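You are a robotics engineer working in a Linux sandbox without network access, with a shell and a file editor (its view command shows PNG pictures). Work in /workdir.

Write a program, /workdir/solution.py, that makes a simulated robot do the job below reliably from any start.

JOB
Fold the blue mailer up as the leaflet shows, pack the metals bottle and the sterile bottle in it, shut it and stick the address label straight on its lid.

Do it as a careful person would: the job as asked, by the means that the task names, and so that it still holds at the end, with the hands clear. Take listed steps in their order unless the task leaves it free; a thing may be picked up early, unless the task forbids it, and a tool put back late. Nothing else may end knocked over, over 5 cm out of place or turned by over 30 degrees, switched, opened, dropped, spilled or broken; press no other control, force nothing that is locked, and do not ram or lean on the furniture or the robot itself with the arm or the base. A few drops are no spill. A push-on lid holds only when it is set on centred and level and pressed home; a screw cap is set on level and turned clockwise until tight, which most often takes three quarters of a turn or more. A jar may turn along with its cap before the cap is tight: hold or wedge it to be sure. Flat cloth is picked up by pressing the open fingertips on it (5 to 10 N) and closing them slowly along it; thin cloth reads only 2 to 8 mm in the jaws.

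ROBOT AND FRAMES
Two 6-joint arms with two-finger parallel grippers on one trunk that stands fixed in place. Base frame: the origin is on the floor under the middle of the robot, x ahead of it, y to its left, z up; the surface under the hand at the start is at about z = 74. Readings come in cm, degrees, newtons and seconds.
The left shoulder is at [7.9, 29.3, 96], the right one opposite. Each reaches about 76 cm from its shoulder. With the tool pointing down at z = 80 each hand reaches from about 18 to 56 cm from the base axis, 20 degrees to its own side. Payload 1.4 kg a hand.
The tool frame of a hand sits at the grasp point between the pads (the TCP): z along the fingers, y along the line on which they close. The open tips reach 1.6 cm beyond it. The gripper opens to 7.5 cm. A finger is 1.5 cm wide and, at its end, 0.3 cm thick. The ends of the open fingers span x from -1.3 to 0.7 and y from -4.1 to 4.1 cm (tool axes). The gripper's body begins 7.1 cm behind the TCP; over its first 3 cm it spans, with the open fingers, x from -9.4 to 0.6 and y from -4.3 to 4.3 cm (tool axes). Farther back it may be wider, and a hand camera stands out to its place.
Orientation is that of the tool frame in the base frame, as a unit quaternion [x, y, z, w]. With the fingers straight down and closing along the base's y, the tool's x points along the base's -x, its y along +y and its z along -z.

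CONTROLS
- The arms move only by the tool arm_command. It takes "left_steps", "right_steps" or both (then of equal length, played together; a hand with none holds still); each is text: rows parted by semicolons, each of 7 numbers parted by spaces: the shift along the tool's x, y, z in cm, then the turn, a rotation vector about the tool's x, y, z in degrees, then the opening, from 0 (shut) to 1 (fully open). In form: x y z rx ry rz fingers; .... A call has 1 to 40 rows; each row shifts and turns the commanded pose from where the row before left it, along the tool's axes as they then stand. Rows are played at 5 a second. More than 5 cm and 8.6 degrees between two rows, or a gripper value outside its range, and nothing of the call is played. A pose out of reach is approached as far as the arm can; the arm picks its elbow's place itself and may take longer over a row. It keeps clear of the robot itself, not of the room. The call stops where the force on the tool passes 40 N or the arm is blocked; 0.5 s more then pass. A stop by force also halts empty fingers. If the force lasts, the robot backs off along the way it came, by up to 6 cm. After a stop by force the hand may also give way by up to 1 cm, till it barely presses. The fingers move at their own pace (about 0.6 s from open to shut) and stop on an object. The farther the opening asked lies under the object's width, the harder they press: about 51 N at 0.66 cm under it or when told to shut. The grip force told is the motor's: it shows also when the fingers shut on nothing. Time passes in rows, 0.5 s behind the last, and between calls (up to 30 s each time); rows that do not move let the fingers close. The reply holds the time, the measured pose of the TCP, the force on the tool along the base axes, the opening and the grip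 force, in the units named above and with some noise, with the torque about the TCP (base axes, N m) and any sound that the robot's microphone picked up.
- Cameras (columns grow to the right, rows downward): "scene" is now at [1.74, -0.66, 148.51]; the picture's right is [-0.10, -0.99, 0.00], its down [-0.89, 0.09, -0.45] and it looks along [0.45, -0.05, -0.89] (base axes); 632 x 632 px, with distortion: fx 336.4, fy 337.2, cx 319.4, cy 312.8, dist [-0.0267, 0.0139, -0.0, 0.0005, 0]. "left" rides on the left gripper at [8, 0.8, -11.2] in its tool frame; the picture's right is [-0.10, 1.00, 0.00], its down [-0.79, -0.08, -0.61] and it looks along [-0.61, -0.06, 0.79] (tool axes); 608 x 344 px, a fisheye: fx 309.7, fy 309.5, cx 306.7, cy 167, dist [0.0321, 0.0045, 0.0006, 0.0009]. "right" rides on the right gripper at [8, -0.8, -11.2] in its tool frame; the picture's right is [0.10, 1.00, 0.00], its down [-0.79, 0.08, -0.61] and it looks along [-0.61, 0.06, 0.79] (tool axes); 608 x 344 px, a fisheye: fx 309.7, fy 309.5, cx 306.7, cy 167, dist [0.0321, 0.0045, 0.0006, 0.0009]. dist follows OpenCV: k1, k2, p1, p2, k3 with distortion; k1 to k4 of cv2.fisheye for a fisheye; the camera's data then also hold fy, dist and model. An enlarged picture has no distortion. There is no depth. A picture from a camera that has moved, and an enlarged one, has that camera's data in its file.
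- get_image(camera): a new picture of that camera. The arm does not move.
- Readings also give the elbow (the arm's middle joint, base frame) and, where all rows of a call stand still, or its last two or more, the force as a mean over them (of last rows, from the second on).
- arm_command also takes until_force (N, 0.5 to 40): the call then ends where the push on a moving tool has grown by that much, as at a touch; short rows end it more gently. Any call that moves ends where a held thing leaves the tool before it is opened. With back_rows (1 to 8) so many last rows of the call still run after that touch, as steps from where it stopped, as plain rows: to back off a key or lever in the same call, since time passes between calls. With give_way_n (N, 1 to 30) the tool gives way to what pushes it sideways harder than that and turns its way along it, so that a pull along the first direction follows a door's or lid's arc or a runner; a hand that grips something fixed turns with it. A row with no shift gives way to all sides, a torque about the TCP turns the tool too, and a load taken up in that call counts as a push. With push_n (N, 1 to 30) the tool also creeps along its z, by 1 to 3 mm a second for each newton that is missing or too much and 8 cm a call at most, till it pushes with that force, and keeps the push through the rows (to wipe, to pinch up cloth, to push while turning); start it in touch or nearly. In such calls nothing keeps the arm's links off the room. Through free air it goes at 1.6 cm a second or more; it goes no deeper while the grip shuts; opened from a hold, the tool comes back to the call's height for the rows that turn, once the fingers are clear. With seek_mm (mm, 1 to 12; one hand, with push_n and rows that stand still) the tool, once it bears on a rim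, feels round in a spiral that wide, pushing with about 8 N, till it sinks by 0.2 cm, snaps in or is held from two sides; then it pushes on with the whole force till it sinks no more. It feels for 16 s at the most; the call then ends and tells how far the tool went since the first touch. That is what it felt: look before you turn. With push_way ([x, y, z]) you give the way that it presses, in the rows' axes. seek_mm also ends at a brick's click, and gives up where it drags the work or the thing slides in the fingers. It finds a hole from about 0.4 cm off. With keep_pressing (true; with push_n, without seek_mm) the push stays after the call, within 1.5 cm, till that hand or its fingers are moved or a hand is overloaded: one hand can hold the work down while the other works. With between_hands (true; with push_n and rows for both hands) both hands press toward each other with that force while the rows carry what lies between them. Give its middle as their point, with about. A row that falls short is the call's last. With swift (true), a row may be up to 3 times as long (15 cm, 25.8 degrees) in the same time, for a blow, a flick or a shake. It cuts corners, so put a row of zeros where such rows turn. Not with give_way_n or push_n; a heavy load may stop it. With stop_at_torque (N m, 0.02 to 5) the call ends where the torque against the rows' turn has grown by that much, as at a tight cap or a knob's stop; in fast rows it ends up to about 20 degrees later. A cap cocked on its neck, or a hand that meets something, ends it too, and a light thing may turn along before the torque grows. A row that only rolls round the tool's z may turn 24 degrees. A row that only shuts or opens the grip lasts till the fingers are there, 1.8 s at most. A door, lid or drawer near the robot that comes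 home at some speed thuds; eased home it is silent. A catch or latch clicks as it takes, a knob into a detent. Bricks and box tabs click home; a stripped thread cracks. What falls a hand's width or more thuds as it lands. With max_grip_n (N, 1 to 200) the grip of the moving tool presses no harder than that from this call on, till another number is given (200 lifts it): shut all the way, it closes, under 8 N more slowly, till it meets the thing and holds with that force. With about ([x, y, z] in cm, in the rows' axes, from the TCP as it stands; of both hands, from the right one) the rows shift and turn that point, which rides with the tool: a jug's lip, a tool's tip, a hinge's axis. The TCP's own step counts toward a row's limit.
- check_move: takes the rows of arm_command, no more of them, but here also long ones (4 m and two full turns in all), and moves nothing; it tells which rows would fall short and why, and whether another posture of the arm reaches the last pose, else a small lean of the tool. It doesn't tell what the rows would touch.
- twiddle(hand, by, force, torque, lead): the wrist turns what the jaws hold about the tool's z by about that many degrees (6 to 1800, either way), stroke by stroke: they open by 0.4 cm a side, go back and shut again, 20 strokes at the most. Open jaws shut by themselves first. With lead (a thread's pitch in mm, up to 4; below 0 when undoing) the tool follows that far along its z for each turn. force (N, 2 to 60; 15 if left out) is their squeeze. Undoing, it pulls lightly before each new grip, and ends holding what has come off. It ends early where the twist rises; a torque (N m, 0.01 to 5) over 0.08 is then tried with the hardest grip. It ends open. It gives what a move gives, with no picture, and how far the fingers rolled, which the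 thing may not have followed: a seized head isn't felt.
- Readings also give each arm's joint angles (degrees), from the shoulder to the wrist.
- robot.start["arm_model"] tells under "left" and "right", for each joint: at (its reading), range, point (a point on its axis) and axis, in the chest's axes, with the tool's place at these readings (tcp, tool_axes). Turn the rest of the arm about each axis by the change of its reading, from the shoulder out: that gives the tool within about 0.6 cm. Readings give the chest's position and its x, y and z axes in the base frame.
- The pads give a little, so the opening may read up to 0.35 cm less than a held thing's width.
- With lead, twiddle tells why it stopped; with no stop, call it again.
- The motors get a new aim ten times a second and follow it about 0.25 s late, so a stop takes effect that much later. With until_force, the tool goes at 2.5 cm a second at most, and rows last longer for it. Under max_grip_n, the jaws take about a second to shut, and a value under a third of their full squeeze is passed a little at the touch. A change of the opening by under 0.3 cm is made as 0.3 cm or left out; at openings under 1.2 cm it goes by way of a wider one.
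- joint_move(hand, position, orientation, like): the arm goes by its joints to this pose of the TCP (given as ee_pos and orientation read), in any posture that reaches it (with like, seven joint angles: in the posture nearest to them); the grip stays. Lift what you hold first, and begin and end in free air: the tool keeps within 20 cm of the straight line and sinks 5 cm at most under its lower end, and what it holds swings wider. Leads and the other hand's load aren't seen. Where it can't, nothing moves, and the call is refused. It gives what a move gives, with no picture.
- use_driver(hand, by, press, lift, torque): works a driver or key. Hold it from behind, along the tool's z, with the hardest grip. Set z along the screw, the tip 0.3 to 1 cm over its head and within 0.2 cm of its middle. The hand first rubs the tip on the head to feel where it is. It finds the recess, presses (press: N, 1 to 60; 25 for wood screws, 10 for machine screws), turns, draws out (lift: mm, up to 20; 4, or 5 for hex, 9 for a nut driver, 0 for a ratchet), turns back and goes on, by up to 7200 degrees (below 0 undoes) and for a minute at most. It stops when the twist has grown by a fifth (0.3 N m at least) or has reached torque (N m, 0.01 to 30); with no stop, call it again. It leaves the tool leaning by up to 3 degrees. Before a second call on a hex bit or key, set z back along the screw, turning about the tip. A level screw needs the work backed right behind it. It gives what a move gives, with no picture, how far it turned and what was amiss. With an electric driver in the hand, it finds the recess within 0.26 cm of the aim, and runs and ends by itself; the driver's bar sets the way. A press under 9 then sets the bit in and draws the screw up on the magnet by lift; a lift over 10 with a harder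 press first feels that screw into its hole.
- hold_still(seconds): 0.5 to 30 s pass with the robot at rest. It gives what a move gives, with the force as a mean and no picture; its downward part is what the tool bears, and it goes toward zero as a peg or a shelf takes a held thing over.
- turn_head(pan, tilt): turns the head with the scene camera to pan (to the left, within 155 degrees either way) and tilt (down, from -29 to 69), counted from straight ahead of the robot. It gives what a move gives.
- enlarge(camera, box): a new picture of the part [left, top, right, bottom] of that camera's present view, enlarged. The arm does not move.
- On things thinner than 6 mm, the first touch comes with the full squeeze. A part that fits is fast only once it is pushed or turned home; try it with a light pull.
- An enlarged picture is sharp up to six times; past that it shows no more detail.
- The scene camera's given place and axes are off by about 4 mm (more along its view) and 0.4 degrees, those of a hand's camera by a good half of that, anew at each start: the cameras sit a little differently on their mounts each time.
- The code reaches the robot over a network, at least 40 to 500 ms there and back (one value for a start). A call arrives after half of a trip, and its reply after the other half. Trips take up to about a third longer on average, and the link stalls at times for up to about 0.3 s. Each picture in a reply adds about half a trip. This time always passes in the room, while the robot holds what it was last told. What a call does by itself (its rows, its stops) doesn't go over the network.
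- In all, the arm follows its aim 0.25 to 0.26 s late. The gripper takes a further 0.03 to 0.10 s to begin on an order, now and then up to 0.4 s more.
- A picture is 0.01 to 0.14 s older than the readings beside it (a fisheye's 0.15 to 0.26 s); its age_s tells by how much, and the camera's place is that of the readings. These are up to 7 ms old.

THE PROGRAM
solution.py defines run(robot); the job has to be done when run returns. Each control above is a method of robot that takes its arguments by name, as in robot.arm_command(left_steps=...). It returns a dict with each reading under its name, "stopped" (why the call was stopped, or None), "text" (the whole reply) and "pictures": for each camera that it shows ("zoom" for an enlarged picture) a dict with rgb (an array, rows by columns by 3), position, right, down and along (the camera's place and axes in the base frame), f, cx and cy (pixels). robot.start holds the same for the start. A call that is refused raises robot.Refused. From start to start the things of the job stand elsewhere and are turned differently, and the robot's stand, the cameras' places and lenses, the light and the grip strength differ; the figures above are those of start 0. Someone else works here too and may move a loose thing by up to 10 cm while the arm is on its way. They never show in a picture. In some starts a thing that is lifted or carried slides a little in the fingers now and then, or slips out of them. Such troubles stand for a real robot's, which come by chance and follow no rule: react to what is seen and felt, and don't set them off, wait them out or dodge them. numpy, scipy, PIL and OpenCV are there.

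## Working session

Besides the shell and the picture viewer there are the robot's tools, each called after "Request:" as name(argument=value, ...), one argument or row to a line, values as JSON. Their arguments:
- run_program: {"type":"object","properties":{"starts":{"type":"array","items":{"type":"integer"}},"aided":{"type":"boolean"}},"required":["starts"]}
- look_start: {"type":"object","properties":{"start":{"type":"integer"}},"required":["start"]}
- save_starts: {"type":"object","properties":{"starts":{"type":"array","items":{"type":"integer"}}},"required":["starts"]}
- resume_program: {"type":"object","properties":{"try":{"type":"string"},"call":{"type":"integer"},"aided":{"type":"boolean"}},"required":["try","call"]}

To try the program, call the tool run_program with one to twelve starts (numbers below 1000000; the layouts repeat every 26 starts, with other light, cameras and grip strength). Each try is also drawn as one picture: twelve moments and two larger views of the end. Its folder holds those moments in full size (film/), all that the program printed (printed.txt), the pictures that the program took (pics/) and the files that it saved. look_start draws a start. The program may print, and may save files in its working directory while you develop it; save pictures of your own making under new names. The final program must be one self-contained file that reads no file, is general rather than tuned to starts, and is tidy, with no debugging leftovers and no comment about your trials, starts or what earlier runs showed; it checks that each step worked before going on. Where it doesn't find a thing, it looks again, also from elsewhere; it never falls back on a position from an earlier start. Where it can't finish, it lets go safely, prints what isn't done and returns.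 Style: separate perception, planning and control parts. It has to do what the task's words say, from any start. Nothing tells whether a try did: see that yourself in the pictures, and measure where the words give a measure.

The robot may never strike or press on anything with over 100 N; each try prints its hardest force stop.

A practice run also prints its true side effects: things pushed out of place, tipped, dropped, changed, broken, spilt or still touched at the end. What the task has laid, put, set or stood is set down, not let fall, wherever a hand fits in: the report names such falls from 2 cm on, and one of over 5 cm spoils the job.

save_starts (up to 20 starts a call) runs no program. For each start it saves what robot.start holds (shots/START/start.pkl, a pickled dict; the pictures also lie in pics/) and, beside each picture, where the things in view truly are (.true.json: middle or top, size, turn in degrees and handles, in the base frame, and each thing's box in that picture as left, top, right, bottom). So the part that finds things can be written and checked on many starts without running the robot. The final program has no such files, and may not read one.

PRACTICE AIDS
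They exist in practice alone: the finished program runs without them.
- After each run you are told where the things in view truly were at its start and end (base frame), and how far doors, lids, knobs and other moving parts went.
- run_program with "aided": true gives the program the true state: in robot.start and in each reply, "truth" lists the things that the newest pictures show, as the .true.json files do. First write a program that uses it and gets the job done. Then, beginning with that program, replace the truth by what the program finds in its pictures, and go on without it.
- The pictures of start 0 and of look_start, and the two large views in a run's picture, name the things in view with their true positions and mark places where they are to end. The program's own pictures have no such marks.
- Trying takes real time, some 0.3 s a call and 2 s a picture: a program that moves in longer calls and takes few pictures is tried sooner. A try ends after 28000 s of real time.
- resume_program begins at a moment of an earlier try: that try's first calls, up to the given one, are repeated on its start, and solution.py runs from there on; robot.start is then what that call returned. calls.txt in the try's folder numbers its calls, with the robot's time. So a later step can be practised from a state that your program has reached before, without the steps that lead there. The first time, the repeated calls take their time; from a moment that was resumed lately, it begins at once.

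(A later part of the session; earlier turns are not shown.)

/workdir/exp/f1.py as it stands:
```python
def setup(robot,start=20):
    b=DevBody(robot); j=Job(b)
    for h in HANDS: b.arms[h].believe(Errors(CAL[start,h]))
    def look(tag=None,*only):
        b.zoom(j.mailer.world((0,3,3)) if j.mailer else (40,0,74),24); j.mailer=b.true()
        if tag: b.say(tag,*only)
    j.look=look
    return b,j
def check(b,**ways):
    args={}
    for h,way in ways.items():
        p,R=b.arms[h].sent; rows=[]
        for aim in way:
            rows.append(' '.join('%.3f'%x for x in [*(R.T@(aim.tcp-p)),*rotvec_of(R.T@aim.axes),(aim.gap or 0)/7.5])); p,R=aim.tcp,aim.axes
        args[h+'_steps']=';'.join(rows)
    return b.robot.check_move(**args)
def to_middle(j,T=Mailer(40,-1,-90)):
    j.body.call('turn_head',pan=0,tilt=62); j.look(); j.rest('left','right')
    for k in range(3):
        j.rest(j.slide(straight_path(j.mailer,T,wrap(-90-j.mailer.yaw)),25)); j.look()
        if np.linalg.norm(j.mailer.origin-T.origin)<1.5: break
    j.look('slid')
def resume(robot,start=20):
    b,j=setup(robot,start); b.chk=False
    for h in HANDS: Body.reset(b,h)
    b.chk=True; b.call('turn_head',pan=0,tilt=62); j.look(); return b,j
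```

Request:
resume_program(
  try="053_start20",
  call=312,
  aided=true,
)

```text
start 20: the program ran to its end; ended at 637 s after 19 calls; force stops 0; side effects: kit mailer left inner is still touched; picture: runs/054_start20/film.png
truly, at the start (base frame, cm): blue mailer middle [37.1, 5.7, 74.1], turned -92.0 degrees; metals bottle middle [34.9, 36.2, 75.7], turned 122.0 degrees; blue mailer inside top [37.5, 5.6, 74.2], turned -92.0 degrees; sterile bottle middle [55.1, 32.0, 75.7], turned -4.0 degrees; address label middle [40.3, -43.4, 81.5], turned -75.0 degrees; blue mailer left inner wall middle [37.8, 23.2, 74.1], turned to 0.0 degrees (shut 90.0, open 0.0); blue mailer left wall top middle [37.7, 20.5, 74.1], turned to 0.0 degrees (shut 90.0, open 0.0); blue mailer right front ear middle [29.1, -5.7, 74.1], turned to -0.0 degrees (shut 90.0, open 0.0); blue mailer left front ear middle [29.9, 17.6, 74.1], turned to -0.0 degrees (shut 90.0, open 0.0); blue mailer left outer wall middle [37.6, 17.8, 74.1], turned to 0.0 degrees (shut 90.0, open 0.0); blue mailer right outer wall middle [36.7, -6.4, 74.1], turned to 0.0 degrees (shut 90.0, open 0.0); blue mailer right wall top middle [36.6, -9.2, 74.1], turned to 0.0 degrees (shut 90.0, open 0.0); blue mailer right inner wall middle [36.5, -11.8, 74.1], turned to 0.0 degrees (shut 90.0, open 0.0); blue mailer left back ear middle [45.2, 17.0, 74.1], turned to 0.0 degrees (shut 90.0, open 0.0); blue mailer front wall middle [29.4, 5.9, 74.1], turned to 0.0 degrees (shut 90.0, open 0.0); blue mailer right back ear middle [44.3, -6.2, 74.1], turned to 0.0 degrees (shut 90.0, open 0.0)
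truly, at the end (base frame, cm): blue mailer middle [39.2, 1.7, 74.1], turned -96.0 degrees; metals bottle middle [34.9, 36.2, 75.7], turned 122.0 degrees; blue mailer inside top [39.6, 1.6, 74.2], turned -96.0 degrees; sterile bottle middle [55.1, 32.0, 75.7], turned -4.0 degrees; address label middle [40.3, -43.4, 81.5], turned -75.0 degrees; blue mailer left inner wall middle [41.1, 19.1, 74.1], turned to 1.0 degrees (shut 90.0, open 0.0); blue mailer left wall top middle [40.8, 16.4, 74.1], turned to -0.9 degrees (shut 90.0, open 0.0); blue mailer left outer wall middle [40.5, 13.7, 74.1], turned to -0.1 degrees (shut 90.0, open 0.0); blue mailer left front ear middle [34.0, 13.6, 76.5], turned to -32.1 degrees (shut 90.0, open 0.0); blue mailer left back ear middle [46.9, 12.4, 76.3], turned to -21.2 degrees (shut 90.0, open 0.0); blue mailer left lid wing middle [47.2, 11.4, 84.4], turned to -11.9 degrees (shut 90.0, open 0.0); blue mailer front wall middle [34.0, 2.3, 76.6], turned to 91.4 degrees (shut 90.0, open 0.0); blue mailer back wall middle [44.8, 1.1, 76.6], turned to 82.8 degrees (shut 90.0, open 0.0); blue mailer right wall top middle [37.8, -10.9, 78.3], turned to 38.3 degrees (shut 90.0, open 0.0); blue mailer right lid wing middle [44.0, -9.4, 84.5], turned to 18.1 degrees (shut 90.0, open 0.0); blue mailer lid middle [45.7, 1.0, 84.2], turned to 0.9 degrees (shut 90.0, open 0.0)
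truly, parts that move: blue mailer left inner wall turns from 90 (shut) to 0 (open) degrees: 0 at the start, 0 to 1.1 on the way, 1 at the end; blue mailer left wall top turns from 90 (shut) to 0 (open) degrees: 0 at the start, -0.9 to 0 on the way, -0.9 at the end; blue mailer right front ear turns from 90 (shut) to 0 (open) degrees: -0 at the start, -0 to 90 on the way, 88.4 at the end; blue mailer left front ear turns from 90 (shut) to 0 (open) degrees: -0 at the start, -32.2 to -0 on the way, -32.1 at the end; blue mailer left outer wall turns from 90 (shut) to 0 (open) degrees: 0 at the start, -0.1 to 0.6 on the way, -0.1 at the end; blue mailer right outer wall turns from 90 (shut) to 0 (open) degrees: 0 at the start, 0 to 90.5 on the way, 51.5 at the end; blue mailer right wall top turns from 90 (shut) to 0 (open) degrees: 0 at the start, 0 to 68.2 on the way, 38.3 at the end; blue mailer right inner wall turns from 90 (shut) to 0 (open) degrees: 0 at the start, 0 to 115.1 on the way, 66.9 at the end
down g7.5 0 F[-1.  1.  1.] #5 [39.2, 1.6, 74.1] -96.0 0 RBE=87 RFE=88 RI=63 RW=13 RO=49 RT=38
down g7.5 0 F[ 2. -1.  2.] #6 [39.2, 1.6, 74.1] -96.0 0 RBE=87 RFE=88 RI=63 RW=13 RO=49 RT=38
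down g7.5 0 F[-4. -5.  2.] #7 [39.2, 1.6, 74.1] -96.0 0 RBE=90 RFE=90 RI=62 RW=13 RO=90 RT=38
down g5.1 1 F[-1. -1.  2.] #8 [39.2, 1.7, 74.2] -96.0 1 RBE=90 RFE=90 RI=62 RW=13 RO=90 RT=38
down g3.3 1 F[-3. -3.  1.] #9 [39.2, 1.7, 74.2] -96.0 1 RBE=90 RFE=90 RI=80 RW=13 RO=90 RT=47
down g1.9 0 F[-2. -4.  2.] #10 [39.2, 1.7, 74.1] -96.0 0 RBE=89 RFE=90 RI=100 RW=18 RO=89 RT=58
down g0.9 2 F[-2. -3.  1.] #11 [39.2, 1.7, 74.1] -96.0 0 RBE=90 RFE=90 RI=113 RW=18 RO=90 RT=63
sq g0.61 7 #12 [39.2, 1.7, 74.1] -96.0 0 RBE=90 RFE=90 RI=115 RW=18 RO=90 RT=65
pushed g0.64 9 #14 [39.2, 1.7, 74.1] -96.0 0 back=90? front=92 LBE=-21 LFE=-32 LW=-12? RBE=90 RFE=90 RI=112 RW=18? RO=90 RT=68
end #19 [39.2, 1.7, 74.1] -96.0 0 back=83 front=91 LBE=-21 LFE=-32 LW=-12 RBE=82? RFE=88? RI=67? RW=18 RO=52? RT=38
```

```bash
cd /workdir && ls && wc -l p/*.py dev.py exp/f1.py exp/g*.py && cat p/10_geometry.py
```

```text
D.pkl
__pycache__
b.sh
cal.txt
calres.pkl
chk.py
dev.py
exp
geo.py
lay.py
mont.py
p
pics
rect.py
runs
self.pkl
sheet.py
shots
solution.py
src
start0
t1.py
t10.py
t11.py
t12.py
t2.py
t3.py
t4.py
t5.py
t6.py
t7.py
t8.py
t9.py
v
  293 p/10_geometry.py
  175 p/30_planning.py
  223 p/40_control.py
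   45 p/50_job.py
   44 dev.py
   26 exp/f1.py
   10 exp/g0.py
   26 exp/g1.py
    9 exp/g2.py
   18 exp/g3.py
   17 exp/g4.py
   12 exp/g5.py
  898 total
"""Folds a roll-end mailer, packs two bottles in it, shuts it and labels it.

The file has five parts: geometry and models, perception, planning, control, and the job itself.
Lengths are in cm, angles in degrees and forces in N. Places on the mailer are (u, v, w): u runs along the
base to its right end, v from the front wall to the lid, and w upward.
"""
import itertools

import cv2
import numpy as np
from scipy.ndimage import distance_transform_edt, map_coordinates
from scipy.optimize import least_squares
from scipy.spatial.transform import Rotation

# ======================================================================================================
# Geometry and models
# ======================================================================================================

X, Y, Z = np.eye(3)
TABLE = 74.0
HANDS = ('left', 'right')
SIDE = {'left': -1, 'right': 1}
OTHER = {'left': 'right', 'right': 'left'}
TIP = 1.6
JAW = 7.5


def unit(v):
    v = np.asarray(v, float)
    return v / np.linalg.norm(v)


def sin(degrees):
    return np.sin(np.radians(degrees))


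def cos(degrees):
    return np.cos(np.radians(degrees))


def wrap(degrees, period=360.0):
    return (degrees + period / 2) % period - period / 2


def rot(axis, degrees):
    x, y, z = unit(axis)
    k = np.array([[0, -z, y], [z, 0, -x], [-y, x, 0]])
    return np.eye(3) + sin(degrees) * k + (1 - cos(degrees)) * k @ k


def turn_of(rotvec):
    return Rotation.from_rotvec(np.radians(rotvec)).as_matrix()


def rotvec_of(matrix):
    return np.degrees(Rotation.from_matrix(matrix).as_rotvec())


def angle_about(axis, a, b):
    """The signed angle that turns a to b, seen along the axis."""
    return np.degrees(np.arctan2(axis @ np.cross(a, b), a @ b - (a @ axis) * (b @ axis)))


def attitude(hand, inward=0.0, forward=0.0, roll=0.0):
    """Tool axes in (u, v, w), mirrored for the two hands.

    With all angles zero the fingers point down, the jaws close along u and the camera faces the robot. Roll
    turns the camera to the hand's outer side; then the fingers swing toward the middle and toward the lid.
    """
    side = SIDE[hand]
    down = np.column_stack([-Y, -X, -Z])
    return rot(X, forward) @ rot(Y, side * inward) @ rot(Z, side * roll) @ down


def _mirrored(half):
    return half + [(-u, v) for u, v in half[::-1]]


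def _panel_table():
    """Name -> (parent, a point of the crease, the flat direction away from the crease, outline)."""
    notch = [(-1.1, -10.3), (-.75, -9.5), (0, -9.2), (.75, -9.5), (1.1, -10.3)]
    tuck = [(8.35, 20.64), (8.35, 22.9), (8.15, 23.8), (7.7, 24.5), (7.0, 24.95), (6.1, 25.1)]
    table = {
        'base': (None, (0, 0), (0, 0), _mirrored([(9.58, -5.3), (9.58, 5.3)])),
        'front': ('base', (0, -5.3), (0, -1), notch + _mirrored([(9.4, -10.3), (9.4, -5.3)])),
        'back': ('base', (0, 5.3), (0, 1), _mirrored([(9.4, 5.3), (9.4, 10.3)])),
        'lid': ('back', (0, 10.3), (0, 1), _mirrored([(8.78, 10.3), (8.78, 20.64)])),
        'tuck': ('lid', (0, 20.64), (0, 1), _mirrored(tuck)),
    }
    ear = [(9.35, 5.45), (13.9, 5.45), (14.3, 5.9), (14.3, 8.6), (11.8, 10.05), (9.35, 10.15)]
    wing = [(8.76, 10.4), (10, 10.85), (11.5, 12.4), (12.95, 14.9), (12.95, 18.7), (8.76, 20.2)]
    for hand, s in SIDE.items():
        parts = {
            'front ear': ('front', 9.35, [(u, -v) for u, v in ear]),
            'back ear': ('back', 9.35, ear),
            'outer': ('base', 9.58, [(9.58, -5.4), (14.58, -5.4), (14.58, 5.4), (9.58, 5.4)]),
            'top': (hand + ' outer', 14.58, [(14.58, -5.1), (15.06, -5.1), (15.06, 5.1), (14.58, 5.1)]),
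            'inner': (hand + ' top', 15.06, [(15.06, -5.1), (19.97, -4.8), (19.97, 4.8), (15.06, 5.1)]),
            'wing': ('lid', 8.76, wing),
        }
        for name, (parent, crease, outline) in parts.items():
            table[hand + ' ' + name] = (parent, (s * crease, 0), (s, 0), [(s * u, v) for u, v in outline])
    return table


PANELS = _panel_table()
CARD = 0.16


class Mailer:
    """The place and heading of the mailer's base, and the angle of each crease (0 is flat)."""

    def __init__(self, x, y, yaw, angles=None):
        self.origin = np.array([x, y, TABLE])
        self.yaw = yaw
        self.axes = rot(Z, yaw)
        self.angles = dict.fromkeys(PANELS, 0.0) | (angles or {})

    def folded(self, angles):
        return Mailer(*self.origin[:2], self.yaw, self.angles | angles)

    def moved(self, x, y, yaw):
        return Mailer(x, y, yaw, self.angles)

    def world(self, place):
        return self.origin + np.asarray(place, float) @ self.axes.T

    def local(self, point):
        return (np.asarray(point, float) - self.origin) @ self.axes

    def aim(self, place, axes, gap=None, push=(0, 0, 0)):
        return Aim(self.world(place), self.axes @ axes, gap, self.axes @ np.asarray(push, float))

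    def frame(self, name):
        """Rotation and shift that take flat (u, v, 0) points of a panel's middle plane to folded (u, v, w)."""
        parent, crease, away, _ = PANELS[name]
        if parent is None:
            return np.eye(3), Z * CARD / 2
        turn, shift = self.frame(parent)
        fold = rot((away[1], -away[0], 0), self.angles[name])
        pivot = np.array([*crease, 0.0])
        return turn @ fold, shift + turn @ (pivot - fold @ pivot)

    def on(self, name, u, v, inside=0.0):
        """Where the flat point (u, v) of a panel is, as (u, v, w); inside shifts it along the inner normal."""
        turn, shift = self.frame(name)
        return turn @ np.array([u, v, inside]) + shift

    def normal(self, name):
        return self.frame(name)[0][:, 2]

    def outline(self, name):
        turn, shift = self.frame(name)
        return self.world(np.array(PANELS[name][3]) @ turn[:, :2].T + shift)


class Chain:
    """Kinematics of one arm, from the arm model that the robot gives."""

    USED = [0, 1, 3, 4, 5, 6]

    def __init__(self, start, hand):
        model = start['arm_model'][hand]
        chest, origin = np.array(start['chest axes']).T, np.array(start['chest position'])
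        self.q0 = np.array(model['at'])[self.USED]
        self.limits = np.array(model['range'])[self.USED]
        self.points = np.array(model['point'])[self.USED] @ chest.T + origin
        self.axes = np.array([unit(chest @ axis) for axis in np.array(model['axis'])[self.USED]])
        self.p0 = chest @ np.array(model['tcp']) + origin
        self.r0 = Rotation.from_matrix(chest @ np.array(model['tool_axes']).T).as_matrix()
        self.skew = np.array([np.cross(np.eye(3), axis) for axis in self.axes])
        self.skew2 = self.skew @ self.skew
        wrist = self.points[5] + self.axes[5] * ((self.points[4] - self.points[5]) @ self.axes[5])
        self.wrist = self.r0.T @ (wrist - self.p0)

    def links(self, q):
        """The TCP, the tool's axes, and a point and the axis of each joint."""
        a = np.radians(q - self.q0)[:, None, None]
        turns = np.eye(3) + np.sin(a) * self.skew + (1 - np.cos(a)) * self.skew2
        r, t, points, axes = np.eye(3), np.zeros(3), np.empty((6, 3)), np.empty((6, 3))
        for i in range(6):
            points[i], axes[i] = r @ self.points[i] + t, r @ self.axes[i]
            r = r @ turns[i]
            t = points[i] - r @ self.points[i]
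        return r @ self.p0 + t, r @ self.r0, points, axes

    def pose(self, q):
        return self.links(q)[:2]

    def jacobian(self, q):
        p, r, points, axes = self.links(q)
        return p, r, np.vstack([np.cross(axes, p - points).T, axes.T])

    def closed_form(self, p, r):
        """Elbow-up joint angles for a pose, and how many degrees they keep from the nearest limit."""
        pts, ax = self.points, self.axes
        wrist0 = self.p0 + self.r0 @ self.wrist
        wrist = p + r @ self.wrist
        d = np.zeros(6)
        d[0] = angle_about(ax[0], wrist0 - pts[0], wrist - pts[0])
        back = rot(ax[0], -d[0])
        wrist, r = pts[0] + back @ (wrist - pts[0]), back @ r
        link0, link = wrist0 - pts[3], unit(r[:, 2] - ax[1] * (r[:, 2] @ ax[1]))
        pitch = angle_about(ax[1], link0, link)
        reach = wrist - link * np.linalg.norm(link0) - pts[1]
        upper, fore = pts[2] - pts[1], pts[3] - pts[2]
        a, b = np.linalg.norm(upper), np.linalg.norm(fore)
        bend = (reach @ reach - a * a - b * b) / (2 * a * b)
        bend0 = angle_about(ax[1], upper, fore)
        elbow = np.copysign(np.degrees(np.arccos(np.clip(bend, -1, 1))), bend0) - bend0
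        d[1] = angle_about(ax[1], upper + rot(ax[1], elbow) @ fore, reach)
        d[2] = elbow * np.sign(ax[2] @ ax[1])
        d[3] = wrap(pitch - d[1] - elbow) * np.sign(ax[3] @ ax[1])
        r = rot(ax[1], -pitch) @ r
        d[4] = angle_about(ax[4], self.r0[:, 2], r[:, 2])
        d[5] = angle_about(ax[5], self.r0[:, 0], rot(ax[4], -d[4]) @ r[:, 0])
        middle = self.limits.mean(1)
        q = middle + wrap(self.q0 + d - middle)
        spare = np.minimum(q - self.limits[:, 0], self.limits[:, 1] - q).min()
        return q, min(spare, (0.95 - bend) * 100)

    def load(self, q):
        """Roughly the torque (N m) that the arm's weight puts on each joint."""
        p, r, points, axes = self.links(q)
        masses = [(1, 1.4, points[1:3].mean(0)), (2, 1.0, points[2:4].mean(0)), (3, .45, points[4]),
                  (4, .4, points[5]), (5, .7, p + r @ np.array([-4, 0, -9.0]))]
        torque = np.zeros(6)
        for joint, mass, centre in masses:
            arms = (centre - points[:joint + 1]) / 100
            torque[:joint + 1] += 9.81 * mass * (arms[:, 0] * axes[:joint + 1, 1] - arms[:, 1] * axes[:joint + 1, 0])
        return torque

    def solve(self, p, r, q):
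        """Joint angles near q for a pose, and the distance that is left."""
        weight = np.array([1, 1, 1, 15, 15, 15.0])
        for _ in range(30):
            at, axes, jac = self.jacobian(q)
            error = np.r_[p - at, np.radians(rotvec_of(r @ axes.T))] * weight
            if np.abs(error).max() < 2e-3:
                break
            jac = jac * weight[:, None]
            step = np.degrees(np.linalg.solve(jac.T @ jac + 0.05 * np.eye(6), jac.T @ error))
            q = np.clip(q + step * min(1, 25 / np.abs(step).max()), *self.limits.T)
        return q, np.linalg.norm(error)


class Errors:
    """How an arm's true joint angles and camera mount differ from what is read.

    The 24 values are, for each joint, an offset, a give under load and half the backlash, and then a shift
    and a turn of the camera on its mount.
    """

    USUAL = np.r_[np.zeros(6), 0, .1, .15, .4, .4, 0, -.15, -.08, -.03, -.05, -.03, -.08, np.zeros(6)]
    USUAL_LOAD = np.array([0, 11, 5.4, .5, 0, 0])
    SPREAD = np.r_[1, 1.5, 2.5, 3, 2, 2.5, 1e-3, .05, .08, .4, .4, 1e-3, [.05] * 6, [.2] * 3, [.25] * 3]

    def __init__(self, values=USUAL):
        self.values = np.array(values, float)
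        self.offset, self.give, self.backlash, mount = self.values.reshape(4, 6)
        self.shift, self.turn = mount[:3], turn_of(mount[3:])

    def slack(self, load, sense):
        return self.offset + self.give * (load - self.USUAL_LOAD) + self.backlash * sense


class Aim:
    """A place for the point midway between the fingertips, with the tool's axes and the jaws' gap.

    The tool is to exert the force push and, about that point, the torque twist (N cm).
    """

    def __init__(self, tip, axes, gap=None, push=(0, 0, 0), twist=(0, 0, 0)):
        self.tip, self.axes, self.gap = np.asarray(tip, float), axes, gap
        self.push, self.twist = np.asarray(push, float), np.asarray(twist, float)

    @property
    def tcp(self):
        return self.tip - TIP * self.axes[:, 2]

    def but(self, shift=(0, 0, 0), gap=None, push=(0, 0, 0)):
        """This aim, shifted, and with no force unless one is given."""
        return Aim(self.tip + shift, self.axes, self.gap if gap is None else gap, push)

    def with_gap(self, gap):
        return Aim(self.tip, self.axes, gap, self.push, self.twist)

    def toward(self, other, part):
        def mix(name):
            return getattr(self, name) * (1 - part) + getattr(other, name) * part

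        axes = self.axes @ turn_of(part * rotvec_of(self.axes.T @ other.axes))
        return Aim(mix('tip'), axes, mix('gap'), mix('push'), mix('twist'))
```

```bash
cd /workdir && cat p/30_planning.py p/40_control.py
```

```text
# ======================================================================================================
# Planning
# ======================================================================================================

def standoff(axes, normal):
    """How far the middle of shut fingertips is from a plane that their corner touches."""
    return 0.6 * abs(axes[:, 0] @ normal) + 0.22 * abs(axes[:, 1] @ normal)


def rest_aim(mailer, hand):
    """A place beside and above the mailer where a hand waits."""
    return mailer.aim((SIDE[hand] * 24, -6, 17), attitude(hand, 20, 10, 30))


def pin_aim(mailer, hand, u, v, gap, lean, heading=0.0):
    """Two fingertips standing on a flat panel; u is counted toward the hand's own side."""
    axes = rot(Z, -SIDE[hand] * heading) @ attitude(hand, lean, 0, 90)
    return mailer.aim((SIDE[hand] * u, v, CARD + standoff(axes, Z)), axes, gap)


def rest_after(angle):
    """The angle to which a crease springs back after it was bent so far."""
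    return max(0.0, 0.55 * angle - 3.7)


SHUT_FINGERS = np.array([(x, side * (0.22 + 0.177 * depth), -depth) for depth in np.arange(0, 3.01, 0.05)
                         for x in (0.6, -0.6 - 0.93 * depth) for side in (-1, 1)])


def behind_panel(state, name, spot, axes):
    """Where shut fingertips are, level with a flat spot of a panel, when the fingers touch it from outside."""
    _, _, away, outline = PANELS[name]
    turn = state.frame(name)[0]
    points = SHUT_FINGERS @ axes.T @ turn
    under = points[:, :2] @ away <= max(0.1, *(np.array(outline) - spot) @ away)
    return state.on(name, *spot, -CARD / 2 - points[under, 2].max())


def sweep(mailer, hand, name, keys, back_to=None):
    """Aims for shut fingers that push a panel round its crease, and aims that let it come back gently.

    Each key holds the panel's angle, the flat place (u, v) that is touched, and the tool's attitude; u is
    counted toward the hand's own side.
    """
    keys = np.array(keys, float)
    _, crease, away, _ = PANELS[name]

    def aim(angle, strain, binding=0.0):
        u, v, *lean = [np.interp(angle, keys[:, 0], column) for column in keys[:, 1:].T]
        state, axes, spot = mailer.folded({name: angle}), attitude(hand, *lean), np.array([SIDE[hand] * u, v])
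        place = behind_panel(state, name, spot, axes)
        place[2] = max(place[2], standoff(axes, Z) + 0.35)
        torque = crease_stiffness(name) * max(0, strain) + binding * (name in ('front', 'back'))
        force = torque / ((spot - crease) @ away)
        return mailer.aim(place, axes, 0, force * state.normal(name))

    first, last = keys[[0, -1], 0]
    rest = max(rest_after(last), mailer.angles[name])
    forth = [aim(a, min(a - mailer.angles[name], a - rest_after(a)), np.interp(a, (126, 148), (0, 18)))
             for a in np.r_[np.arange(first, last - 2, 6), last]]
    back = [aim(a, 0.7 * (a - rest)) for a in np.arange(last - 6, (rest - 8 if back_to is None else back_to), -6)]
    return forth, back


def crease_stiffness(name):
    """N cm for each degree; it goes with the crease's length."""
    _, crease, away, outline = PANELS[name]
    points = np.array(outline)
    on_crease = points[np.abs((points - crease) @ away) < 0.05]
    return 0.013 * np.ptp(on_crease @ (away[1], away[0]))


class Prising:
    """Lifts the edge of a flat flap: one finger stands just behind its crease, the other takes the edge up."""

    def __init__(self, mailer, hand, flap, behind=1.4):
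        side = SIDE[hand]
        self.mailer = mailer
        crease, self.outward, self.width, self.upright = {
            'front': ((side * 2.8, -5.3, 0), -Y, 5.0, attitude(hand, 10, 0, 90)),
            'back': ((side * 11.0, 5.3, 0), Y, 4.8, attitude(hand, 0, 0, 90)),
            'back ear': ((side * 9.35, 7.3, 0), side * X, 4.95, attitude(hand, 0, 20, 0)),
            'wing': ((side * 8.76, 16.6, 0), side * X, 4.19, attitude(hand, 0, 40, 0)),
            'inner': ((side * 14.58, 0, 0), side * X, 5.39, attitude(hand, 0, 15, 0)),
        }[flap]
        self.foot = crease - behind * self.outward + Z * (CARD + standoff(self.upright, Z))
        self.span = self.width + behind

    def aim(self, tilt, spread=0.0, height=0.0, press=0.0, gap=None, load=0.5):
        """Spread is the room between the edge and the outer finger; load is that finger's share of the press."""
        lift, span = rot(np.cross(self.outward, Z), tilt), self.span + spread
        aim = self.mailer.aim(self.foot + height * Z + lift @ self.outward * span / 2, lift @ self.upright,
                              span if gap is None else gap, -press * Z)
        aim.twist = np.cross(self.mailer.axes @ lift @ self.outward * span * (load - 0.5), aim.push)
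        return aim


HAND_CORNERS = np.array([(x, y, z) for x in (-9.4, 0.6) for y in (-4.5, 4.5) for z in (-8.7, -12)] + [(8, 0, -12.8)])


def room(chain, aim):
    """By how many degrees the arm keeps from its limits at an aim; below zero if it would meet the robot's body."""
    corners = aim.tip + HAND_CORNERS @ aim.axes.T
    if ((corners[:, 0] < 21) & (corners[:, 2] < 89)).any():
        return -1.0
    return chain.closed_form(aim.tcp, aim.axes)[1]


def straight_path(start, end, turn):
    """Poses of the blank on a straight slide in which it turns about its middle."""
    middle = np.array([0, 5.0, 0])
    a, b = start.world(middle), end.world(middle)
    count = int(max(np.linalg.norm(b - a) / 2, abs(turn) / 8)) + 1
    path = []
    for part in np.linspace(0, 1, count + 1):
        yaw = start.yaw + part * turn
        path.append(start.moved(*(a + part * (b - a) - rot(Z, yaw) @ middle)[:2], yaw))
    return path


def sliding_stroke(chains, path, edge):
    """The hand and aims with which two fingertips, pressed on the blank, take it farthest along a path."""
    spots = [(0, 5), (0, 0), (0, 10), (-5, 3), (5, 3), (0, -4), (0, 15), (-10, 0), (10, 0), (0, 20), (-15, 0), (15, 0)]
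    best = (0, None, None)
    for lean, (u, v), hand, heading in itertools.product((0, 15, 30), spots, HANDS, range(0, 360, 30)):
        axes = rot(Z, heading) @ attitude(hand, 0, lean)
        aims, least, roll = [], 90.0, None
        for pose in path:
            aim = pose.aim((u, v, CARD + standoff(axes, Z)), axes, JAW)
            spare = room(chains[hand], aim)
            if spare < 10 or aim.tip[0] - abs(aim.axes[0, 1]) * JAW / 2 < edge + 1:
                break
            last, roll = roll, chains[hand].closed_form(aim.tcp, aim.axes)[0][5]
            if last is not None and abs(roll - last) > 60:
                break
            aims.append(aim)
            least = min(least, spare)
        worth = len(aims) + min(least, 25) / 50 - np.hypot(u, v - 5) / 40 - lean / 150
        if len(aims) > 1 and worth > best[0]:
            best = (worth, hand, aims)
        if best[0] > len(path) + 0.3:
            break
    return best[1:]


def upright_across(hand, inward, forward=30.0):
    """Tool axes with the jaws' faces parallel to the side creases, leaning back from the lid."""
    return rot(Y, SIDE[hand] * inward) @ attitude(hand, 0, forward)


def roll_over(mailer, hand):
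    """Aims for shut fingers that curl a side wall up and in, and for open ones that take it down and squeeze it."""
    side, name = SIDE[hand], hand + ' inner'

    def state(outer, total):
        rest = max(0.0, total - outer)
        top = np.clip((rest - 15) * 90 / 165, 0, 90)
        return mailer.folded({hand + ' outer': outer, hand + ' top': top, name: rest - top})

    keys = np.array([(6, 0, 4.7, 50), (25, 6, 4.5, 50), (50, 22, 4.2, 50), (95, 48, 3.7, 42), (140, 66, 3.2, 25),
                     (180, 74, 2.9, 3), (192, 78, 2.9, 0)])
    curl = []
    for total in np.arange(6, 193, 6):
        outer, reach, inward = [np.interp(total, keys[:, 0], column) for column in keys[:, 1:].T]
        now, axes = state(outer, total), upright_across(hand, inward)
        place = behind_panel(now, name, np.array([side * (15.06 + reach), 0]), axes)
        place[2] = max(place[2], standoff(axes, Z) + 0.35)
        curl.append(mailer.aim(place, axes, 0, total / 200 * now.normal(name)))
    axes = upright_across(hand, 0)
    down = [mailer.aim((side * (inside + outside) / 2, 0, height), axes, outside - inside, -Z)
            for inside, outside, height in [(7.4, 7.4, 6.0), (7.4, 13, 6.0), (7.4, 13, 4.0), (7.2, 11.2, 3.4), (7.4, 10.2, 2.2),
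                                            (8.2, 9.9, 1.9), (9.02, 9.66, 1.9)]]
    return curl, down


# ======================================================================================================
# Control
# ======================================================================================================

class Trouble(Exception):
    """A step did not work."""


class Arm:
    """One arm: where it truly is, where it is aimed, and the commands that take it there.

    The joints are soft and stick, so each is commanded beyond its goal by its dead band, in the way that it
    moves, and further by the angle that makes the wanted push. The dead band grows with the joint's load.
    """

    STIFFNESS = np.array([80, 80, 80, 10, 10, 10.0])
    BAND_PER_LOAD = np.array([.12, .12, .12, .5, .8, .8])
    TRIM_LIMIT = np.array([1.2, 1.5, 1.5, 5, 5, 3])

    def __init__(self, start, hand):
        self.hand, self.chain, self.errors = hand, Chain(start, hand), Errors()
        self.bands = {1: np.array([.45, .1, .12, .5, .65, .75]), -1: -np.array([.45, .48, .4, .7, .88, .82])}
        self.lessons = {1: np.ones(6), -1: np.ones(6)}
        self.sense, self.travel, self.band, self.trim, self.torque = np.zeros((5, 6))
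        self.read(start)
        self.command, self.goal, self.sent = self.q.copy(), self.q.copy(), self.reading
        self.aim = self.actual.but(gap=min(JAW, self.gap))

    def read(self, reply):
        def value(name):
            return reply[f'{self.hand}_{name}']

        self.reading = np.array(value('ee_pos')), Rotation.from_quat(value('orientation')).as_matrix()
        self.q = self.chain.solve(*self.reading, np.array(value('joint angles'))[Chain.USED])[0]
        self.gap, self.grip, self.force = value('opening'), value('finger_force'), np.array(value('wrist_force'))

    def slack(self, q, sense):
        return self.errors.slack(self.chain.load(q) - self.torque, sense)

    @property
    def actual(self):
        p, r = self.chain.pose(self.q + self.slack(self.q, self.sense))
        return Aim(p + TIP * r[:, 2], r, self.gap)

    def believe(self, errors):
        self.errors = errors
        self.aim = self.actual.but(gap=self.aim.gap)
        self.goal = self.q.copy()

    def commands(self, way):
        """The pose to command for each aim of a way."""
        poses, turned_at = [], self.goal if self.trim.any() else self.q
        self.travel = np.zeros(6)
        for aim in way:
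            _, axes, jac = self.chain.jacobian(self.goal)
            self.torque = jac.T @ np.r_[aim.push, aim.twist + np.cross(TIP * axes[:, 2], aim.push)] / 100
            slack = self.slack(self.goal, self.sense / 2)
            self.goal = self.chain.solve(aim.tcp, aim.axes, self.goal + slack)[0] - slack
            step = self.goal - turned_at
            moves = np.abs(step) > 0.06
            sense = np.where(moves, np.sign(step), self.sense)
            self.travel = self.travel * (sense == self.sense) + np.abs(step) * moves
            self.sense, turned_at = sense, np.where(moves, self.goal, turned_at)
            self.band = (self.bands[1] * (sense > 0) + self.bands[-1] * (sense < 0)
                         + sense * self.BAND_PER_LOAD * np.abs(self.chain.load(self.goal) - self.torque))
            command = (self.goal + self.band - self.errors.backlash * sense / 2 + self.trim
                       + np.degrees(self.torque / self.STIFFNESS))
            self.command = np.clip(command, self.chain.limits[:, 0] + 0.3, self.chain.limits[:, 1] - 0.3)
            poses.append((*self.chain.pose(self.command), aim.gap))
        self.aim = way[-1]
        return poses

    def learn_bands(self, q_before):
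        """After a move through free air, the lag of each joint that moved is its dead band."""
        moved = (self.travel > 0.8) & (np.abs(self.q - q_before) > 0.5)
        for sense, band in self.bands.items():
            taught = moved & (self.sense == sense)
            self.lessons[sense] = np.minimum(self.lessons[sense] + taught, 8)
            band += np.clip(self.command - self.q - self.band, -0.6, 0.6) * taught / self.lessons[sense]

    def take_up_lag(self, gain=0.8):
        """Adds what the joints lag behind their goal to the commands that follow."""
        lag = self.goal - self.errors.backlash * self.sense / 2 - self.q
        self.trim = np.clip(self.trim + gain * lag, -self.TRIM_LIMIT, self.TRIM_LIMIT)

    def lost_track(self):
        return np.abs(self.command - self.q - self.band).max() > 3.0

    def way(self, aims, speed, turn, rows):
        """One aim a row from the present aim through the given ones, easing out at the end."""
        way, last = [self.aim], self.aim
        for aim in aims:
            aim = aim.with_gap(last.gap) if aim.gap is None else aim
            count = rows or int(np.ceil(max(np.linalg.norm(aim.tcp - last.tcp) / speed,
                                            np.linalg.norm(rotvec_of(last.axes.T @ aim.axes)) / turn,
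                                            np.linalg.norm(aim.push - last.push) / 4, 1) - 1e-6))
            way += [last.toward(aim, (i + 1) / count) for i in range(count)]
            last = aim
        before = Aim(way[-2].tip, way[-2].axes, last.gap, last.push, last.twist)
        size = max(np.linalg.norm(last.tcp - before.tcp) / 0.35, np.linalg.norm(rotvec_of(before.axes.T @ last.axes)))
        parts = (.5, .8, .93) if size > 3 else (.6, .88) if size > 1.5 else ()
        return way[1:-1] + [before.toward(last, part) for part in parts] + [last]

    def swing(self, aim):
        """Aims along a straight line on which the tool turns as it would in a move by the joints."""
        start, end = self.goal + self.slack(self.goal, 0), self.chain.closed_form(aim.tcp, aim.axes)[0]
        count = int(np.abs(end - start)[3:].max() / 20) + 1
        between = [Aim(self.aim.tip + part * (aim.tip - self.aim.tip), self.chain.pose(start + part * (end - start))[1])
                   for part in np.arange(1, count) / count]
        return between + [aim]


class Body:
    """The robot's two arms and cameras."""

    FULL_GRIP = 200

    def __init__(self, robot):
        self.robot = robot
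        self.arms = {hand: Arm(robot.start, hand) for hand in HANDS}
        self.reply = robot.start

    def call(self, control, **arguments):
        self.reply = getattr(self.robot, control)(**arguments)
        if 'left_ee_pos' in self.reply:
            for arm in self.arms.values():
                arm.read(self.reply)
        return self.reply

    def move(self, aims, speed=2.0, turn=5.0, rows=None, grip=FULL_GRIP, free=False, trimmed=False):
        """Takes each hand through its aims; speed and turn are per row. Tells whether the move ran to its end."""
        before = {hand: self.arms[hand].q.copy() for hand in aims}
        for hand in aims:
            self.arms[hand].trim *= trimmed
        poses = {hand: self.arms[hand].commands(self.arms[hand].way(way if isinstance(way, list) else [way],
                                                                    speed, turn, rows))
                 for hand, way in aims.items()}
        if not self._play(self._in_step(poses), grip):
            for hand in aims:
                self._assume_here(self.arms[hand])
            return False
        if free:
            for hand in aims:
                arm = self.arms[hand]
                if arm.lost_track():
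                    self.reset(hand)
                else:
                    arm.learn_bands(before[hand])
        return True

    def follow(self, hand, aims, lead=2, **options):
        """Takes a hand along aims against a load, never aiming far ahead of where it has got to.

        Gives the number of the aim that was reached.
        """
        arm, reached, aimed = self.arms[hand], 0, -1
        tips = np.array([aim.tip for aim in aims])
        for _ in range(len(aims) // lead + 6):
            aimed, first = min(max(aimed, reached + lead), len(aims) - 1), aimed + 1
            if not self.move({hand: aims[min(first, aimed):aimed + 1]}, trimmed=True, **options):
                break
            reached = int(np.linalg.norm(tips - arm.actual.tip, axis=1).argmin())
            self.watch(hand, aimed, reached)
            if reached == len(aims) - 1:
                break
            if reached > aimed:
                arm.trim /= 2
            else:
                arm.take_up_lag()
        return reached

    def fly(self, aims, speed=3.5):
        """A move through free air, in which the tool may turn far."""
        return self.move({hand: self.arms[hand].swing(aim) for hand, aim in aims.items()}, speed, 7.5, free=True)

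    def reset(self, hand):
        """Commands the arm's present pose outright, so that the robot's aim is known again."""
        arm = self.arms[hand]
        pose = arm.reading
        try:
            self.call('joint_move', hand=hand, position=pose[0].tolist(),
                      orientation=Rotation.from_matrix(pose[1]).as_quat().tolist())
        except self.robot.Refused:
            pose = arm.chain.pose(arm.q + arm.band)
        arm.sent, arm.command = pose, arm.chain.solve(*pose, arm.q)[0]
        arm.believe(arm.errors)

    @staticmethod
    def _assume_here(arm):
        arm.sent, arm.command = arm.reading, arm.q.copy()
        arm.believe(arm.errors)

    def _in_step(self, poses):
        """The hands' poses as lists of equal length, with steps that are too long divided."""
        rows, last = {hand: [] for hand in poses}, {hand: self.arms[hand].sent for hand in poses}
        for i in range(max(map(len, poses.values()))):
            goal = {hand: way[min(i, len(way) - 1)] for hand, way in poses.items()}
            turn = {hand: rotvec_of(last[hand][1].T @ goal[hand][1]) for hand in poses}
            count = 1 + int(max(max(np.linalg.norm(goal[hand][0] - last[hand][0]) / 4.8,
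                                    np.linalg.norm(turn[hand]) / 8.3) for hand in poses))
            for hand in poses:
                (p, r), (end, _, gap) = last[hand][:2], goal[hand]
                rows[hand] += [(p + (end - p) * k / count, r @ turn_of(turn[hand] * k / count), gap)
                               for k in range(1, count + 1)]
            last = goal
        return rows

    def _play(self, rows, grip):
        for first in range(0, max(map(len, rows.values())), 40):
            steps = {}
            for hand, way in rows.items():
                arm, text = self.arms[hand], []
                for p, r, gap in way[first:first + 40]:
                    at, axes = arm.sent
                    numbers = [*axes.T @ (p - at), *rotvec_of(axes.T @ r), np.clip(gap / JAW, 0, 1)]
                    text.append(' '.join(f'{number:.4f}' for number in numbers))
                    arm.sent = p, r
                steps[hand + '_steps'] = ';'.join(text)
            if self.call('arm_command', max_grip_n=grip, **steps)['stopped']:
                return False
        return True
```

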